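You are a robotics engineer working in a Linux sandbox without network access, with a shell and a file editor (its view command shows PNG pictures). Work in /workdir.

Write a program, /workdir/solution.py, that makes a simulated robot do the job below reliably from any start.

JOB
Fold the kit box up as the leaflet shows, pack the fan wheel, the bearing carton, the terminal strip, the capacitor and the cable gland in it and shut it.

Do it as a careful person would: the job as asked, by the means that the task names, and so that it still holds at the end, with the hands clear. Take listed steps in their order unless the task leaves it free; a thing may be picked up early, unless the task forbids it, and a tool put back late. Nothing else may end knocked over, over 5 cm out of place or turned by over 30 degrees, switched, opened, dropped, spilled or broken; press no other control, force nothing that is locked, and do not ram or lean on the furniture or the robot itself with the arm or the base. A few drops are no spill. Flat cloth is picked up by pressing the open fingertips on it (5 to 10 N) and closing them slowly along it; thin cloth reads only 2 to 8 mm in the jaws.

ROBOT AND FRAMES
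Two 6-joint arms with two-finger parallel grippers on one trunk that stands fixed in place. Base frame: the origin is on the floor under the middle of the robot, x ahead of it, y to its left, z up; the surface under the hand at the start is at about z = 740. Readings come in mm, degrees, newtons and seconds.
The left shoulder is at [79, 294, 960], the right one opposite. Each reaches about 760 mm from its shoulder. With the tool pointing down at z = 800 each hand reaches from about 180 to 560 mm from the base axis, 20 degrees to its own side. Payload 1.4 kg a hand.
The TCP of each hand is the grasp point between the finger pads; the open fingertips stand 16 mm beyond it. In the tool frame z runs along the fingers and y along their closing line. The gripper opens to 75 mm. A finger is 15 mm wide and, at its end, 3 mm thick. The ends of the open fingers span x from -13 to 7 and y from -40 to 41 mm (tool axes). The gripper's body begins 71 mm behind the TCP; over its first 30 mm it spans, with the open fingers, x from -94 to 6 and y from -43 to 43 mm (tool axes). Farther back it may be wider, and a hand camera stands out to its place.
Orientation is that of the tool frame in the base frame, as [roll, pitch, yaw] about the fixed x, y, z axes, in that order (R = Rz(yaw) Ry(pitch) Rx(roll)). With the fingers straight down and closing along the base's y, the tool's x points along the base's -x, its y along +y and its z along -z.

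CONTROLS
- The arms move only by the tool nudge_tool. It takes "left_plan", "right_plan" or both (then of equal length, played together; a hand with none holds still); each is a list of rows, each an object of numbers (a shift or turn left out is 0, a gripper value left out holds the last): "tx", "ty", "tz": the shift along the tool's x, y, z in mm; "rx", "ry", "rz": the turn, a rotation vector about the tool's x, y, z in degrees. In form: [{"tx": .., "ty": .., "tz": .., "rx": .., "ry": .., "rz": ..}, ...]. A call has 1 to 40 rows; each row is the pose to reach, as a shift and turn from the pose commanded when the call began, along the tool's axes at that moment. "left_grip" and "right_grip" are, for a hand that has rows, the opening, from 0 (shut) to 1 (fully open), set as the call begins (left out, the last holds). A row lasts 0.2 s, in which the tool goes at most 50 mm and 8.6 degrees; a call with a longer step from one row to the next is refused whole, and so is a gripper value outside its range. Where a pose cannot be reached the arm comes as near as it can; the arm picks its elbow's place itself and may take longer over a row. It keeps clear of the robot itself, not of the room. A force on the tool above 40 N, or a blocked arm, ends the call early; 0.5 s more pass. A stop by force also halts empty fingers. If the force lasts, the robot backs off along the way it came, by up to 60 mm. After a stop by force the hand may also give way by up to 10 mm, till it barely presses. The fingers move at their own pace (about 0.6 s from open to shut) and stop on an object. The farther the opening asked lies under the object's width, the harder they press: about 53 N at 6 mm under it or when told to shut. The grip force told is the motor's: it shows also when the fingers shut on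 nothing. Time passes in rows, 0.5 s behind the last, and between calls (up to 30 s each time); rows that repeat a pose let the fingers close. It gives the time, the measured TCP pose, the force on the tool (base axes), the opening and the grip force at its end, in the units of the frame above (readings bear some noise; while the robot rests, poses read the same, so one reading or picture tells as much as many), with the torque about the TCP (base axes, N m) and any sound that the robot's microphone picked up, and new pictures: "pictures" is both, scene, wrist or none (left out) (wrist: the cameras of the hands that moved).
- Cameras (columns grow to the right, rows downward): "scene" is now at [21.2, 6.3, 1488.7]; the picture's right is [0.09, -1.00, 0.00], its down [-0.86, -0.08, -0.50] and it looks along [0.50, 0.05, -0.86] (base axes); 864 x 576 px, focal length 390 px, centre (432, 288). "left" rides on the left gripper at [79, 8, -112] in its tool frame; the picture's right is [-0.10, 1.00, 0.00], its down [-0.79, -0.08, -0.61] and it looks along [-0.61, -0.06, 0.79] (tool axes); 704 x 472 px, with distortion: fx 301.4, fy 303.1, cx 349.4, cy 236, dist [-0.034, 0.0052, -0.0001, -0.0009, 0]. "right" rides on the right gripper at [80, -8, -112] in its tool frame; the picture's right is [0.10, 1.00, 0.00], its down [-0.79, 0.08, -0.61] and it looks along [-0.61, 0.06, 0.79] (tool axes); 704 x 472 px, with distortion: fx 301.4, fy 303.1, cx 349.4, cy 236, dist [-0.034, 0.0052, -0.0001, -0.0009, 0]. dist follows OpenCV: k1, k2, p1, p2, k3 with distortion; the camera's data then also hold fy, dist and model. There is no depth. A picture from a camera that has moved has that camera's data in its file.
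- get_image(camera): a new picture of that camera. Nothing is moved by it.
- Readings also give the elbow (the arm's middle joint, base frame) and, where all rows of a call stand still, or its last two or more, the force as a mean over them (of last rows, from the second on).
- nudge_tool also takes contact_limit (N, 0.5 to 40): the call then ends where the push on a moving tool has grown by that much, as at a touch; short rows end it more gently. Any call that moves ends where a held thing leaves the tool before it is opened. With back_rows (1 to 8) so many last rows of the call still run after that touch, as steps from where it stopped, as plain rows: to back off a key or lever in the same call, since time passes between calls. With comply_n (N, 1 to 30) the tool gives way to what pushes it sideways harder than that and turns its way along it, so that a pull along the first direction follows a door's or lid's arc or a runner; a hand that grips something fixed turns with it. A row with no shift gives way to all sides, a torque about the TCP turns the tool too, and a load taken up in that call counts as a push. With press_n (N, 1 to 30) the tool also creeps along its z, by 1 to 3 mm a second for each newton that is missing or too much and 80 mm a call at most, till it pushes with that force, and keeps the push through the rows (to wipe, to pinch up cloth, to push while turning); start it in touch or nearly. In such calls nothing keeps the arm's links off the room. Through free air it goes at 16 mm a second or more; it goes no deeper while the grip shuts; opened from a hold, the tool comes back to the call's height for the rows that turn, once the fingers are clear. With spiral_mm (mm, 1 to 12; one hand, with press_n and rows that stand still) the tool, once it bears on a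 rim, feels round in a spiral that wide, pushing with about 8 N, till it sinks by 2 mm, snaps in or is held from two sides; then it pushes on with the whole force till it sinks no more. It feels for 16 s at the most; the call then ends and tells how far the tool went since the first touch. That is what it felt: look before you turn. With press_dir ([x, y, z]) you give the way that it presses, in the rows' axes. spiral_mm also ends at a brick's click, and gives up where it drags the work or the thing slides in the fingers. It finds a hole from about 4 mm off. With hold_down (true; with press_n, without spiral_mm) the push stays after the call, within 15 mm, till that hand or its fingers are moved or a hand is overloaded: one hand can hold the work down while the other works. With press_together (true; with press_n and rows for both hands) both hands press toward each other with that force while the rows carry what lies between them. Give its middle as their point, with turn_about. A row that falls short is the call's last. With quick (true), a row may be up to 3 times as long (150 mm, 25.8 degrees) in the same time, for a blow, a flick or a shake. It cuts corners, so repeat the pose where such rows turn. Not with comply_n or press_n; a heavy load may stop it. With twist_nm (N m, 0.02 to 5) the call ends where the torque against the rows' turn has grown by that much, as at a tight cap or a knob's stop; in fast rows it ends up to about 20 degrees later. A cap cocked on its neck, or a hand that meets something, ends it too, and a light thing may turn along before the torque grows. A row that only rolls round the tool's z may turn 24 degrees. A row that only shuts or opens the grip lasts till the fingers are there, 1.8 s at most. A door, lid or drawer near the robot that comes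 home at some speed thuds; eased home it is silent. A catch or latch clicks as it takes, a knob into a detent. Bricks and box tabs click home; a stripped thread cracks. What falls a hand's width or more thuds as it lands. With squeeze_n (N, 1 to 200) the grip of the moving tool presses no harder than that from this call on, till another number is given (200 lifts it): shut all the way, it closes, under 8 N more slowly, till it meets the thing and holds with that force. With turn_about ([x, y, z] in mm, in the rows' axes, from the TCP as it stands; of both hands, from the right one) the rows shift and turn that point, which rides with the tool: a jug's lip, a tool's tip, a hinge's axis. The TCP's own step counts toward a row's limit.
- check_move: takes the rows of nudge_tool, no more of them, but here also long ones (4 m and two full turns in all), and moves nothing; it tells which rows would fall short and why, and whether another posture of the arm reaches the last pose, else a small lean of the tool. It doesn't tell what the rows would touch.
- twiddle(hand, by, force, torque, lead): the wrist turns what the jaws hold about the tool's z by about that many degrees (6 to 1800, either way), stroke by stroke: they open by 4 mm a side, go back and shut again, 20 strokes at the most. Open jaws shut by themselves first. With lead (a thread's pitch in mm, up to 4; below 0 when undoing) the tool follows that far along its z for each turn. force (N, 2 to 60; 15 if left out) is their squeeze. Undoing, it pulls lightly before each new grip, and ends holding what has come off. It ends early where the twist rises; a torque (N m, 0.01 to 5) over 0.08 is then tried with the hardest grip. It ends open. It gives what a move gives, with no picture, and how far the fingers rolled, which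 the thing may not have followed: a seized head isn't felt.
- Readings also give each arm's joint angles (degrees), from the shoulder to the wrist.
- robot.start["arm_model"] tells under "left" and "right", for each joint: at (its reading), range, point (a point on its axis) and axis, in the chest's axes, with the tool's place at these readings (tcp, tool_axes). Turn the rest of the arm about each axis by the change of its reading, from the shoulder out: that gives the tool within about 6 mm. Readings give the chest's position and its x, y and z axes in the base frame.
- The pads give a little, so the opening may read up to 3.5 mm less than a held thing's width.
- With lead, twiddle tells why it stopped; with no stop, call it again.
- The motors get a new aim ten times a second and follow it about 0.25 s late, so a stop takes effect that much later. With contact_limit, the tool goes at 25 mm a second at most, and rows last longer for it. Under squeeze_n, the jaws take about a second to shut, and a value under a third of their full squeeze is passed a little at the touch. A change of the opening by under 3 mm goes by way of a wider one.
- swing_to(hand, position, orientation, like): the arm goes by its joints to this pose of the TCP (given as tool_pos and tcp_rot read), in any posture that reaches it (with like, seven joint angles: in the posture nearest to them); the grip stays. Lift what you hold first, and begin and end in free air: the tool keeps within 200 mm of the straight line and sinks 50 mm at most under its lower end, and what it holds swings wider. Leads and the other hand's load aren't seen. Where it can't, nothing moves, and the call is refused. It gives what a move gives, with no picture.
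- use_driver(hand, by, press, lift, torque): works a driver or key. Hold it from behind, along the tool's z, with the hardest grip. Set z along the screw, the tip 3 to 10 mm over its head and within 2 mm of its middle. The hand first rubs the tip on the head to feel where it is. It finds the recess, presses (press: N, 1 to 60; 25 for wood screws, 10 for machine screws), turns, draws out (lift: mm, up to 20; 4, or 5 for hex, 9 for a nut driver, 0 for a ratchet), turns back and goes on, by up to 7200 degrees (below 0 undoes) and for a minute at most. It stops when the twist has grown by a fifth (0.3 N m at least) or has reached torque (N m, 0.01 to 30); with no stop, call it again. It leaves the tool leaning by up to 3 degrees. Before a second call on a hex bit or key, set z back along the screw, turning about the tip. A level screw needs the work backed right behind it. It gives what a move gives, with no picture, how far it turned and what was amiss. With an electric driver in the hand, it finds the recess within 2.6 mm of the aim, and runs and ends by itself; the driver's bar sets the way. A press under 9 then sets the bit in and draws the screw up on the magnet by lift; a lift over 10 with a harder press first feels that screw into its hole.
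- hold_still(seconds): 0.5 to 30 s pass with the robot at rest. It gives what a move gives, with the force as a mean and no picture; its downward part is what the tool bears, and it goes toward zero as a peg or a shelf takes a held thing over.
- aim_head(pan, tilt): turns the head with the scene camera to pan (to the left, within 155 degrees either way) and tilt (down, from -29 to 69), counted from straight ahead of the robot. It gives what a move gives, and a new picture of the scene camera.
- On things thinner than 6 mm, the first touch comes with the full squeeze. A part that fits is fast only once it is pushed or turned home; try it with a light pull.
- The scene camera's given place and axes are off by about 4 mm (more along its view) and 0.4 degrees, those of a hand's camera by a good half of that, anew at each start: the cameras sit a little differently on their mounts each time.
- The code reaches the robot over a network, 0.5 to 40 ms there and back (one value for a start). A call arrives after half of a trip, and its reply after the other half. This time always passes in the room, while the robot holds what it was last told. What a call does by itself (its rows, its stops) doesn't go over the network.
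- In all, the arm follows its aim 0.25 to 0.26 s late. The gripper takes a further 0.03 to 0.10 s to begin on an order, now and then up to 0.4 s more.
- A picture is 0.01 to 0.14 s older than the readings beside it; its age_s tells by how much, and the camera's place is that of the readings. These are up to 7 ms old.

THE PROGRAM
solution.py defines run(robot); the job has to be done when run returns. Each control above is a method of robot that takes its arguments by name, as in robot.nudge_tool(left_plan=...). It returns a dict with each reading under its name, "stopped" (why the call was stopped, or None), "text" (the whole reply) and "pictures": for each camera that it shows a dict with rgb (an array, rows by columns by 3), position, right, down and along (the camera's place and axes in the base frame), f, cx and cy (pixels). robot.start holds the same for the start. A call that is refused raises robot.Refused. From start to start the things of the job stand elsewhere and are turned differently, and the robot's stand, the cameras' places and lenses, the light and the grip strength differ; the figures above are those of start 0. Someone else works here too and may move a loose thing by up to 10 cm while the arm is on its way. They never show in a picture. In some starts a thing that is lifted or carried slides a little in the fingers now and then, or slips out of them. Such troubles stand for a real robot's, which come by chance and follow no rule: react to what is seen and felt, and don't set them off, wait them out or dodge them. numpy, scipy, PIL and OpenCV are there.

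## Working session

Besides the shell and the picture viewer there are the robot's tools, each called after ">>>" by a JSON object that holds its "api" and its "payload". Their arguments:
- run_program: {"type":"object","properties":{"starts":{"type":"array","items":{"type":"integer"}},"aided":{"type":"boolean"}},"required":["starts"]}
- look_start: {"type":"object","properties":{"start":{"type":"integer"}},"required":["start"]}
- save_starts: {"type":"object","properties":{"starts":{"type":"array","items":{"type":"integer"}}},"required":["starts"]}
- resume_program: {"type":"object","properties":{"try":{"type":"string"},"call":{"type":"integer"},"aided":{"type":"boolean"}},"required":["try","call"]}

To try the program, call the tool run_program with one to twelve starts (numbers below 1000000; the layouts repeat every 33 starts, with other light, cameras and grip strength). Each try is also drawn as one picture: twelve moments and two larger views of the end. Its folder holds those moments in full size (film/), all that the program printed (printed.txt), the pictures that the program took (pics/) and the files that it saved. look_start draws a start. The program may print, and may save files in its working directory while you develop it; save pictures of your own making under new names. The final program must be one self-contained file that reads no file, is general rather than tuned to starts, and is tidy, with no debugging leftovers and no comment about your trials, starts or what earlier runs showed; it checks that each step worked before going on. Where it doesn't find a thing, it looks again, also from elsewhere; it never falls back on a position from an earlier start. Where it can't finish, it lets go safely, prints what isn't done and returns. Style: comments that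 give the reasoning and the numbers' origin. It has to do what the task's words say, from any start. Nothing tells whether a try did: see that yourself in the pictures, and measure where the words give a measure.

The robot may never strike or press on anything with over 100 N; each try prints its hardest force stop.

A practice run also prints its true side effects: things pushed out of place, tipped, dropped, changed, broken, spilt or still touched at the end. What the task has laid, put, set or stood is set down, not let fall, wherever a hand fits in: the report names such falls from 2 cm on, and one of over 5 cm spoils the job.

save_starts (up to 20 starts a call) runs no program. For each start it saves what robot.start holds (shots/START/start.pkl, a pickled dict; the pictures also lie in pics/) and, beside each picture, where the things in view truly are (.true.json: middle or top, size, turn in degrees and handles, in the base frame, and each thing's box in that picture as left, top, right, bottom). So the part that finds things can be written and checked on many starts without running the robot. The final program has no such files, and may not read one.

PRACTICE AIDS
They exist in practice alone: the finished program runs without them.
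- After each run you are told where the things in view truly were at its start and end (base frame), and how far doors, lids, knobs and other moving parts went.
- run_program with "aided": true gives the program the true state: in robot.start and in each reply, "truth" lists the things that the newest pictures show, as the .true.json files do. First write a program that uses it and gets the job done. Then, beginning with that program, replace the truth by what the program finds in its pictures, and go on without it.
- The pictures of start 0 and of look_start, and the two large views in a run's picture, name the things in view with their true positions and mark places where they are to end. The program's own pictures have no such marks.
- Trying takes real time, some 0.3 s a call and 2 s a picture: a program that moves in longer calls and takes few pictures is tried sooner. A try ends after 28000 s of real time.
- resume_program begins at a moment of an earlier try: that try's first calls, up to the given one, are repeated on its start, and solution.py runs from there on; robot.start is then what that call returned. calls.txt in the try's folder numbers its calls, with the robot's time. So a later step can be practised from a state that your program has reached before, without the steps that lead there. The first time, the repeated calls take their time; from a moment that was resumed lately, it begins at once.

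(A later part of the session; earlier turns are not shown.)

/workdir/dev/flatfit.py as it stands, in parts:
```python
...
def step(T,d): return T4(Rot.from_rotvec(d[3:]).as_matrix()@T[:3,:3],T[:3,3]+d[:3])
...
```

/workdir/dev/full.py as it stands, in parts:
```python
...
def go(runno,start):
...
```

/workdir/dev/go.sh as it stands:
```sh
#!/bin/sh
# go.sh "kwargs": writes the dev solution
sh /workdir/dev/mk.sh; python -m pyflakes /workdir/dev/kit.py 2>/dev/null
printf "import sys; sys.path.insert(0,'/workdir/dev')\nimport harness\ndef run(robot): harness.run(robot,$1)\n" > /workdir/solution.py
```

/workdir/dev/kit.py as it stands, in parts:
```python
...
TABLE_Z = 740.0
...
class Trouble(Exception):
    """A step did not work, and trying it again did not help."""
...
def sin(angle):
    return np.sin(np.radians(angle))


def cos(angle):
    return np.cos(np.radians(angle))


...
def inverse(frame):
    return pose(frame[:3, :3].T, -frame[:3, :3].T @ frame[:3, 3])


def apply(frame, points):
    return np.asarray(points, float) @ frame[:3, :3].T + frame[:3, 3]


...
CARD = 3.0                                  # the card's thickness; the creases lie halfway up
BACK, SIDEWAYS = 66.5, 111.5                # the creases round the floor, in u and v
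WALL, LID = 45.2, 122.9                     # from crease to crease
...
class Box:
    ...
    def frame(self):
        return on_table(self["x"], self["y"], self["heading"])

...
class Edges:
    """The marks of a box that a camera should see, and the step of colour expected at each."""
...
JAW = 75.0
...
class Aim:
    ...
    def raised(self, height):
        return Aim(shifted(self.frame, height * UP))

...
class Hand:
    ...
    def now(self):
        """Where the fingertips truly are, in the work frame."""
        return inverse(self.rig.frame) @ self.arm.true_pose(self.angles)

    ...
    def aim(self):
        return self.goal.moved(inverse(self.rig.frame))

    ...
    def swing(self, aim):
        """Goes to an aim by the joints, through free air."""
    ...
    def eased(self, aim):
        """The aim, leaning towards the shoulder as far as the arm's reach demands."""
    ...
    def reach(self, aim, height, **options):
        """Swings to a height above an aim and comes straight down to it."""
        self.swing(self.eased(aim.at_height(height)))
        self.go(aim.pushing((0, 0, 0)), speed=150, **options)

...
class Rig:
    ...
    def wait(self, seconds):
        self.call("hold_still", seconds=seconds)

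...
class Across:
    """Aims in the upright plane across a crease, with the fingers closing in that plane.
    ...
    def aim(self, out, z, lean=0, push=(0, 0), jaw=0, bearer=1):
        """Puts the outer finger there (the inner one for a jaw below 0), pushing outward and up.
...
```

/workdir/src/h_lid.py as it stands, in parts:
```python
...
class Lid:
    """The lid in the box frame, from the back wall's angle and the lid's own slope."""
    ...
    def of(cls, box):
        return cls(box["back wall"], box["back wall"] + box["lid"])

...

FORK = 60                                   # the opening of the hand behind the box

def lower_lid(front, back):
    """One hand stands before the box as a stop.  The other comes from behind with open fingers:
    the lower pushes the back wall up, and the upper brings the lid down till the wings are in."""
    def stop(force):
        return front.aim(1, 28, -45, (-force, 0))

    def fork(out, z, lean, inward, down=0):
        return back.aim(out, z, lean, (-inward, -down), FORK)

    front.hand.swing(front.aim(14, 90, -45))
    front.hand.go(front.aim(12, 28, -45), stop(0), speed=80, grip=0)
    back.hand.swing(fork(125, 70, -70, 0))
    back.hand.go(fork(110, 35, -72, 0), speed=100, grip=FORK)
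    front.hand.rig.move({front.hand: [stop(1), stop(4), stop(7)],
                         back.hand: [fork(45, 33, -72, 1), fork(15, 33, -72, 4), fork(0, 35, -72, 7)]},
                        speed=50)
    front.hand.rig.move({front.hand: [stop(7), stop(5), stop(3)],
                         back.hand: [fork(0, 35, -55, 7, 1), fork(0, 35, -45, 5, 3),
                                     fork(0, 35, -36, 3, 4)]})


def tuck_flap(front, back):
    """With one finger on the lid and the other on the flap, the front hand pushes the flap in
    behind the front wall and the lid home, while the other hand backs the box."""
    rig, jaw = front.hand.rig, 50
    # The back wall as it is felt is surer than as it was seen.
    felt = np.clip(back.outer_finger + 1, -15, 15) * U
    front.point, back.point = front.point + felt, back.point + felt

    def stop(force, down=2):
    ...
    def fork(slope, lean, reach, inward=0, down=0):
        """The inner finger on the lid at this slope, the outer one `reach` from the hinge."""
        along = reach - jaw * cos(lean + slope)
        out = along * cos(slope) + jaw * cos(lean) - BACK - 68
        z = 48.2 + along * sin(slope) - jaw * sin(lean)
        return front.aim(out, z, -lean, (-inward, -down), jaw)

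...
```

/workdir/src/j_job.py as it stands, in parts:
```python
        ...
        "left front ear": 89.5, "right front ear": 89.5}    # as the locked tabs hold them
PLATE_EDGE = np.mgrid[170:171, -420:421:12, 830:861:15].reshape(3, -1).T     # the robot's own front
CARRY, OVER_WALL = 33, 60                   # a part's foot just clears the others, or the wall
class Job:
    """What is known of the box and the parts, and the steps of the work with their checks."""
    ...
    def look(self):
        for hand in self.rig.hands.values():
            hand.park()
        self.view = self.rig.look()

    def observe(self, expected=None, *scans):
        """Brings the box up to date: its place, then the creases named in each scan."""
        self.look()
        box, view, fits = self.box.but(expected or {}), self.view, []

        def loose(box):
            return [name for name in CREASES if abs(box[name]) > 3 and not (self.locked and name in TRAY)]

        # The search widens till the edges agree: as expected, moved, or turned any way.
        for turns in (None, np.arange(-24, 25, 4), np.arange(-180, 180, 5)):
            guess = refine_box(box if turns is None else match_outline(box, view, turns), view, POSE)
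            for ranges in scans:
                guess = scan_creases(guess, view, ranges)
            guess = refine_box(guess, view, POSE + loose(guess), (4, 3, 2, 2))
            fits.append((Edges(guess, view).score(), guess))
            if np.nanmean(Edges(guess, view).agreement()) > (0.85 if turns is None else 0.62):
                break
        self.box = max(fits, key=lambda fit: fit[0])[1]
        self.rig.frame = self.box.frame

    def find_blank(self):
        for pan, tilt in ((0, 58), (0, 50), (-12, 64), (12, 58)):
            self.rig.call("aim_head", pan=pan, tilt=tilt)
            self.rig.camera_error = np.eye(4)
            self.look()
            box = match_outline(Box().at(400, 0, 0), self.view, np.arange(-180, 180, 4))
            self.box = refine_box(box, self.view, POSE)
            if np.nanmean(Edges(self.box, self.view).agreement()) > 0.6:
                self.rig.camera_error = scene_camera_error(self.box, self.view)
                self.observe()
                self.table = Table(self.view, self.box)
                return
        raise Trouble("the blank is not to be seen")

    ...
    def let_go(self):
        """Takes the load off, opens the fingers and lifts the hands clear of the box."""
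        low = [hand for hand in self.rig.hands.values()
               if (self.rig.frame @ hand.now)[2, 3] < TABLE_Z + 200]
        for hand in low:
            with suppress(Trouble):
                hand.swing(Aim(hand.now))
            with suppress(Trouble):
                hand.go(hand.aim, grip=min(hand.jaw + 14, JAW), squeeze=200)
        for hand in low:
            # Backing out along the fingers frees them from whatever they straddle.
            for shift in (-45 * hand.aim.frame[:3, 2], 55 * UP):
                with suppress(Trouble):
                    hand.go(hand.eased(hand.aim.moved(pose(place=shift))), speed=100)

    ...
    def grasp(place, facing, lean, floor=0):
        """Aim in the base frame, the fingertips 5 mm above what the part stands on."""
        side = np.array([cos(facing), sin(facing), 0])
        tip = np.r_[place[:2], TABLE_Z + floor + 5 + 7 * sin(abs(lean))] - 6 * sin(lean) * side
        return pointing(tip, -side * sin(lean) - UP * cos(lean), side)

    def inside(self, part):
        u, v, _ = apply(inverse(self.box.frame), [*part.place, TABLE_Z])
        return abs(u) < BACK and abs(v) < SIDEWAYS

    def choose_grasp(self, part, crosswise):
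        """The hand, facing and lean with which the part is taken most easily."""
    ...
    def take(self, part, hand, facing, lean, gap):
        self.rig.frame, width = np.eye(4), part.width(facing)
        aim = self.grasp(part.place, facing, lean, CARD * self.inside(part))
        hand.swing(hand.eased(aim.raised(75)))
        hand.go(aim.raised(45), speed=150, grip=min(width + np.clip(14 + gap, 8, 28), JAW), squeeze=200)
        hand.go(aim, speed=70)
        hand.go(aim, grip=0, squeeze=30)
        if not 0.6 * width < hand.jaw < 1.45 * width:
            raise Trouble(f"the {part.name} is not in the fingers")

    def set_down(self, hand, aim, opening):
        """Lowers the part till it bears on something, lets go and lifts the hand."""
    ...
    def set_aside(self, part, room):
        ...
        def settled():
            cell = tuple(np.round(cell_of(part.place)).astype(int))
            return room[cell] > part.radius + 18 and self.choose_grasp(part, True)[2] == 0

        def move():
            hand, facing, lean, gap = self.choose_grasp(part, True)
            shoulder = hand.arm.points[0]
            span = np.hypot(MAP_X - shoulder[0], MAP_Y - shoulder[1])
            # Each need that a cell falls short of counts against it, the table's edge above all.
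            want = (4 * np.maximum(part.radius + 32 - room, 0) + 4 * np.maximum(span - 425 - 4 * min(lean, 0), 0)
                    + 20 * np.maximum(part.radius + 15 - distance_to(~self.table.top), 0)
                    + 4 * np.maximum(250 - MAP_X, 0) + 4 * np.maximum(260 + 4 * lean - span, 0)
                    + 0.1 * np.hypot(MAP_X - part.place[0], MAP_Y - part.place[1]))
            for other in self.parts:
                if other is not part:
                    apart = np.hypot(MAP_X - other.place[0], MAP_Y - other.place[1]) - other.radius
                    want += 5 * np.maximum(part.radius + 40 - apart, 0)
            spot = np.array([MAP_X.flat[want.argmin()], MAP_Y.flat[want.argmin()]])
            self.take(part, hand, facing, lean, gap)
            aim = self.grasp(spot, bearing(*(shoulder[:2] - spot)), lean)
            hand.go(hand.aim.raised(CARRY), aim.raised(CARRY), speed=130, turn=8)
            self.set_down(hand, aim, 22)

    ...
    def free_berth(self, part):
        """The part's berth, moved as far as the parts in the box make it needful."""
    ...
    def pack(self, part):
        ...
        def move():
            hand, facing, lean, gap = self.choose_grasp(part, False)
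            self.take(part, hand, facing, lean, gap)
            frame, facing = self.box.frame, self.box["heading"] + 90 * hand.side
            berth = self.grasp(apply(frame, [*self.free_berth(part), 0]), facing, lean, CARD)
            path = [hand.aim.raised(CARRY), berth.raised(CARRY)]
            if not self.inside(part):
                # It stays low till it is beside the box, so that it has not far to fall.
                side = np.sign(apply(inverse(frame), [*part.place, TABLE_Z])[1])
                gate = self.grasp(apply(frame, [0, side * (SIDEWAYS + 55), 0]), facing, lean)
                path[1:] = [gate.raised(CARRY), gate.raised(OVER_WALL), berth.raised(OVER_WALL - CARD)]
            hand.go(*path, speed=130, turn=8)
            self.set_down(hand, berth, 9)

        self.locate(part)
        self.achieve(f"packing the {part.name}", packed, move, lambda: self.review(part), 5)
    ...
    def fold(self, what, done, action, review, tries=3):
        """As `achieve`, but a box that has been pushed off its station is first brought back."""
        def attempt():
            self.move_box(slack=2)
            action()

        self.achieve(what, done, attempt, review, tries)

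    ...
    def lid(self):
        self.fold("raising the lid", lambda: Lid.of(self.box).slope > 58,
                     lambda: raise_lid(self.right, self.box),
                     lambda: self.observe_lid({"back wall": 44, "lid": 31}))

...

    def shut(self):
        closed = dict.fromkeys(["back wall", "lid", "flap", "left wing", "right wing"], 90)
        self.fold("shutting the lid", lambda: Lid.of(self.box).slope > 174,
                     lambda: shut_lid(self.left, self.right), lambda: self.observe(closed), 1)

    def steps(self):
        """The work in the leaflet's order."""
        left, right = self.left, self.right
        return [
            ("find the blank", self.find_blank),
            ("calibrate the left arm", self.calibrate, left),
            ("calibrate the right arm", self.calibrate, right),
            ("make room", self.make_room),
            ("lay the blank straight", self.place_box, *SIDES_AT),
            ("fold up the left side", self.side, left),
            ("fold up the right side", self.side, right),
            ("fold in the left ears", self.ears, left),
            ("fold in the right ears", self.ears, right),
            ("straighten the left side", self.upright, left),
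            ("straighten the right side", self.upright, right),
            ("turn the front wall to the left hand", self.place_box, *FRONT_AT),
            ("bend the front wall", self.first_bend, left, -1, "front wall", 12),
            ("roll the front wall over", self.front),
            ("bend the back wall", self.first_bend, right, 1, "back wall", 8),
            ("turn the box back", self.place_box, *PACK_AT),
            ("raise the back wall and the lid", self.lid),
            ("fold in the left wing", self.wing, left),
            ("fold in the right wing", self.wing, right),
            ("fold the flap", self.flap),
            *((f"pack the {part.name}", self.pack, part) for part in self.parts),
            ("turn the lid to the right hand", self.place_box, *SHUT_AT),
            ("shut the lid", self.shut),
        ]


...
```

```bash
cd /workdir; python - <<'E'
p='src/j_job.py'; s=open(p).read()
old=s[s.index("            frame, facing = self.box.frame, self.box[\"heading\"] + 90 * hand.side"):s.index("            hand.go(*path, speed=130, turn=8)\n            self.set_down(hand, berth, 9)")]
new='''            frame, facing = self.box.frame, self.box["heading"] + 90 * hand.side
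            berth = self.grasp(apply(frame, [*self.free_berth(part), 0]), facing, lean, CARD)
            path = [hand.aim.raised(CARRY), berth.raised(CARRY)]
            if not self.inside(part):
                u, v, _ = apply(inverse(frame), [*part.place, TABLE_Z])
                corner, gate = (self.grasp(apply(frame, [15, np.sign(v) * wide, 0]), facing, lean)
                                for wide in (max(abs(v), SIDEWAYS + 125), SIDEWAYS + 55))
                # It stays low till it is beside the box, so that it has not far to fall, and
                # from behind it comes round a corner, so that the hand's body misses the lid.
                path[1:] = [hand.eased(corner.raised(CARRY))] * int(u > 15) + [
                    gate.raised(CARRY), gate.raised(OVER_WALL), berth.raised(OVER_WALL - CARD)]
'''
s=s.replace(old,new)
s=s.replace("hand.swing(hand.eased(aim.raised(75)))","hand.swing(hand.eased(aim.raised(90)))")
s=s.replace("self.choose_grasp(part, True)[2] == 0","abs(self.choose_grasp(part, True)[2]) < 20")
s=s.replace("4 * np.maximum(260 + 4 * lean - span, 0)","4 * np.maximum(260 + 4 * max(lean, 0) - span, 0)")
old=s[s.index("    def shut(self):"):s.index("    def steps(self):")]
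new='''    def shut(self):
        def slope():
            return Lid.of(self.box).slope

        def close():
            front, back = Across(self.left, (-68, 0), -U), Across(self.right, (68, 0), U)
            if slope() < 160:                   # else the flap is in already
                lower_lid(front, back)
                tuck_flap(front, back)
            press_home(front, back)

        # Only the flap's friction holds the lid, so with the hands away it is shut or wide open.
        self.fold("shutting the lid", lambda: slope() > 176 and self.agreement > 0.65, close,
                  lambda: self.observe(SHUT, {"back wall": np.arange(28, 89, 10),
                                              "lid": np.arange(26, 97, 10)},
                                       {"flap": np.arange(45, 100, 9)}), 4)

'''
s=s.replace(old,new)
s=s.replace('''PLATE_EDGE =''','''SHUT = {"back wall": 88, "lid": 96, "flap": 84, "left wing": 88, "right wing": 88}  # flap on floor
PLATE_EDGE =''',1)
s=s.replace('''        self.box = max(fits, key=lambda fit: fit[0])[1]
        self.rig.frame = self.box.frame
''','''        self.box = max(fits, key=lambda fit: fit[0])[1]
        self.rig.frame = self.box.frame

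    @property
    def agreement(self):
        """The share of the box's edges that the latest picture shows where they are believed."""
        return np.nanmean(Edges(self.box, self.view).agreement())
''')
s=s.replace("if np.nanmean(Edges(self.box, self.view).agreement()) > 0.6:","if self.agreement > 0.6:")
s=s.replace('''            with suppress(Trouble):
                hand.go(hand.aim, grip=min(hand.jaw + 14, JAW), squeeze=200)
''','''            opening = min(hand.jaw + 14, JAW)
            for _ in range(3):                  # a stop by force also halts the fingers
                with suppress(Trouble):
                    hand.go(hand.aim, grip=opening, squeeze=200)
                    break
''')
open(p,'w').write(s)

p='src/h_lid.py'; s=open(p).read()
old=s[s.index("def tuck_flap"):]
new='''def on_lid(front, slope, lean, reach, inward=0, down=0):
    """The front hand's inner finger on the lid at this slope, the outer `reach` from the hinge."""
    along = reach - SPAN * cos(lean + slope)
    out = along * cos(slope) + SPAN * cos(lean) - BACK - 68
    z = WALL + CARD + along * sin(slope) - SPAN * sin(lean)
    return front.aim(out, z, -lean, (-inward, -down), SPAN)


def backing(back, inward, down=0):
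    """The back hand with one finger behind the back wall and the other on the lid."""
    return back.aim(0, 35, -40, (-inward, -down), FORK)


def tuck_flap(front, back):
    """With one finger on the lid and the other on the flap, the front hand pushes the flap in
    behind the front wall, while the other hand backs the box."""
    def both(fronts, backs, **options):
        front.hand.rig.move({front.hand: fronts, back.hand: backs}, **options)

    # The back wall as it is felt is surer than as it was seen.
    felt = np.clip(back.outer_finger + 1, -15, 15) * U
    front.point, back.point = front.point + felt, back.point + felt
    both([front.aim(30, 35, -40), front.aim(35, 120, -15)], [backing(back, 0, 3)], speed=100)
    both([on_lid(front, 46, 0, 140), on_lid(front, 32, 0, 136, 0, 1),
          on_lid(front, 22, 5, 134, 1, 2)],
         [backing(back, 0, 3), backing(back, 0, 1), backing(back, 1)], grip=SPAN)
    for stage in ((22, 5, 120, 7, 2), (11, 12, 120, 7, 4), (4, 0, 124, 4, 12)):
        both([on_lid(front, *stage)], [backing(back, 7)])
    both([on_lid(front, 8, -3, 130), on_lid(front, 22, 5, 150)], [backing(back, 0)])


def press_home(front, back):
    """Presses the lid down with the front hand's inner finger; the outer one passes the wall."""
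    rig = front.hand.rig
    if front.hand.now[2, 3] > 150:
        front.hand.reach(on_lid(front, 22, 5, 150), 130, grip=SPAN)
        back.hand.reach(back.aim(25, 60, -40, jaw=FORK), 130, grip=FORK)
    rig.move({front.hand: [on_lid(front, 20, 12, 163), on_lid(front, 10, 12, 163, 0, 2),
                           on_lid(front, 0, 12, 163, 0, 5), on_lid(front, 0, 12, 163, 2, 10)],
              back.hand: [backing(back, 0)] * 3 + [backing(back, 6)]})
    rig.wait(5)
    rig.move({front.hand: [on_lid(front, 0, 12, 163), on_lid(front, 30, 12, 170)],
              back.hand: [backing(back, 0), back.aim(25, 60, -40, jaw=FORK)]})

'''
s=s.replace(old,new)
s=s.replace('''FORK = 60                                   # the opening of the hand behind the box''','''SPAN, FORK = 50, 60                         # the openings of the hands before and behind the box''')
s=s.replace('''                                     fork(0, 35, -36, 3, 4)]})
''','''                                     fork(0, 35, -36, 3, 4)]})
    if back.hand.now[2, 3] > back.hand.aim.frame[2, 3] + 7:
        raise Trouble("the lid does not come down")
''')
open(p,'w').write(s)
open('src/k_run.py','w').write('''

def run(robot):
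    job = Job(robot)
    steps = job.steps()
    for count, (_, step, *arguments) in enumerate(steps):
        try:
            step(*arguments)
        except Trouble as trouble:
            job.let_go()
            with suppress(Trouble):
                job.look()
            print(f"Stopped: {trouble}. Not done: {'; '.join(rest[0] for rest in steps[count:])}.")
            return
    print("The box is folded, packed and shut.")
''')
E
sh dev/go.sh ""; cat dev/full.py; cat dev/dry.py | head -70
```

```text
"""whole-job dry run (no physics): catches Python errors and unreachable aims.  full.py RUN START"""
import sys,glob,traceback; sys.path.insert(0,'/workdir/dev')
from dry import *
import dry
def go(runno,start):
    f=sorted(glob.glob(f'/workdir/runs/{runno}_start{start}/job*.pkl'),key=lambda p:int(p.split('job')[-1][:-4]))
    first,job=pickle.load(open(f[3],'rb')); d=f[3].rsplit('/',1)[0]
    p=pickle.load(open(sorted(glob.glob(d+'/p0[0-5]*_scene.pkl'))[-1],'rb')); job.view=View(p,camera_pose(p)@p['err']); rig=job.rig
    rig.call=lambda *a,**k: rec.append(None)
    def observe(expected=None,*scans):
        for h in rig.hands.values(): h.park()
        job.box=job.box.but(expected or {}); rig.frame=job.box.frame
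    job.observe=observe; L=job.locate; cur=[None]
    job.locate=lambda part: L(part) if part.place is None else None
    T=job.take; S=job.set_down
    def take(part,hand,facing,*a): JW[0]=part.width(facing); cur[0]=part,facing; T(part,hand,facing,*a)
    def sd(hand,aim,*a):
        S(hand,aim,*a); part,facing=cur[0]; F=rig.frame@aim.frame; part.place=F[:2,3].copy(); part.yaw+=bearing(*F[:2,0])-facing
    job.take=take; job.set_down=sd
    Across.outer_finger=property(lambda s:42 if abs(s.point[1])>100 else 0)
    out=[str([round(job.stand(*SIDES_AT)[k]) for k in POSE])]
    for name,step,*args in job.steps()[first:]:
        rec.clear(); JW[0]=9 if 'shut' not in name else 60; e=''
        try: step(*args)
        except Trouble as t: e=str(t)
        except Exception: e=traceback.format_exc()[-600:]
        R=[r for r in rec if r]
        if R:
            w=min(R); x=min(r[5] for r in R)
            if e or w[0]<2 or x<165: out.append('  %s: %.0f%s%d@%s%d x%.0f %s'%(name,*w[:5],x,e))
        elif e: out.append(name+' '+e)
    print(start,'\n'.join(out))
for s in sys.argv[2:]: go(sys.argv[1],s)
"""kinematic dry run of the primitives: least joint room per step, for the arm models of several starts"""
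import sys,pickle; sys.path.insert(0,'/workdir/dev')
import kit; from kit import *
np.set_printoptions(precision=0,suppress=True,linewidth=200)
class Fake:
    Refused=KeyError
    def __init__(s,start): s.start=start
rec=[]
def setup(start):
    rig=Rig(Fake(pickle.load(open(f'/workdir/shots/{start}/start.pkl','rb'))))
    rig.call=lambda *a,**k: rec.append(None)
    return rig
Hand.now=property(lambda s:s.aim.frame); JW=[3]; Hand.jaw=property(lambda s:JW[0])
def note(h,goal,q):
    L=h.arm.limits; m=np.minimum(q-L[:,0],L[:,1]-q); m[2]=min(m[2],q[2]-20); miss=np.linalg.norm((h.arm.true_pose(q)-goal.frame)[:3,3])
    fr=sys._getframe(2)
    while fr.f_code.co_name in('move','go','swing','reach','rise','<dictcomp>','nc','sw','both','pinch','unpinch'): fr=fr.f_back
    if fr.f_code.co_name=='park': return
    P=apply(goal.frame,[[x,y,z] for x in (-94,6) for y in (-43,43) for z in (-87,-117,-150)]+[[100,y,z] for y in(-25,25) for z in(-108,-150)]); low=P[P[:,2]<862]
    rec.append((m.min() if miss<1 else -miss,h.name[0],int(m.argmin()),fr.f_code.co_name,fr.f_lineno,low[:,0].min() if len(low) else 999))
NC=Hand.command_for
def nc(s,g,q): r=NC(s,g,q); note(s,g,r[0]); return r
Hand.command_for=nc
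def run(rig,at,name,f,jaw=3):
    rec.clear(); rig.frame=on_table(*at); JW[0]=jaw; e=''
    for h in rig.hands.values(): h.park()
    try: f()
    except Trouble as t: e=str(t)
    R=[r for r in rec if r]; w=min(R); return '%s:%dc %.0f%s%d@%s%d x%.0f %s'%(name,len(rec)-len(R),*w[:5],min(r[5] for r in R),e)
if __name__=='__main__':
  for s in map(int,sys.argv[1:]):
    rig=setup(s); l,r=rig.left,rig.right; print(s,l.arm.points[0],r.arm.points[0])
    B=lambda at,**k: Box({q.replace('_',' '):v for q,v in k.items()}).at(*at)
    route=lambda a,b:[B(np.array(a)+t*(np.array(b)-a)) for t in np.linspace(0,1,13)]
    for a in [(FRONT_AT,'tipF',lambda:tip_over_wall(l,-1)),(FRONT_AT,'roll',lambda:roll_front(l)),(FRONT_AT,'tipB',lambda:tip_over_wall(r,1)),
      (FRONT_AT,'carry',lambda:carry_box(r,route(FRONT_AT,PACK_AT)),9),(PACK_AT,'raise',lambda:raise_lid(r,B(PACK_AT,back_wall=15))),
      (PACK_AT,'wingL',lambda:fold_wing(l,B(PACK_AT,back_wall=44,lid=31))),(PACK_AT,'wingR',lambda:fold_wing(r,B(PACK_AT,back_wall=38,lid=31))),
      (PACK_AT,'flap',lambda:fold_flap(r,B(PACK_AT,back_wall=36,lid=32))),(PACK_AT,'carry',lambda:carry_box(r,route(PACK_AT,SHUT_AT)),9),(SHUT_AT,'shut',lambda:shut_lid(l,r),60)]:
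        print('  ',run(rig,*a))
```

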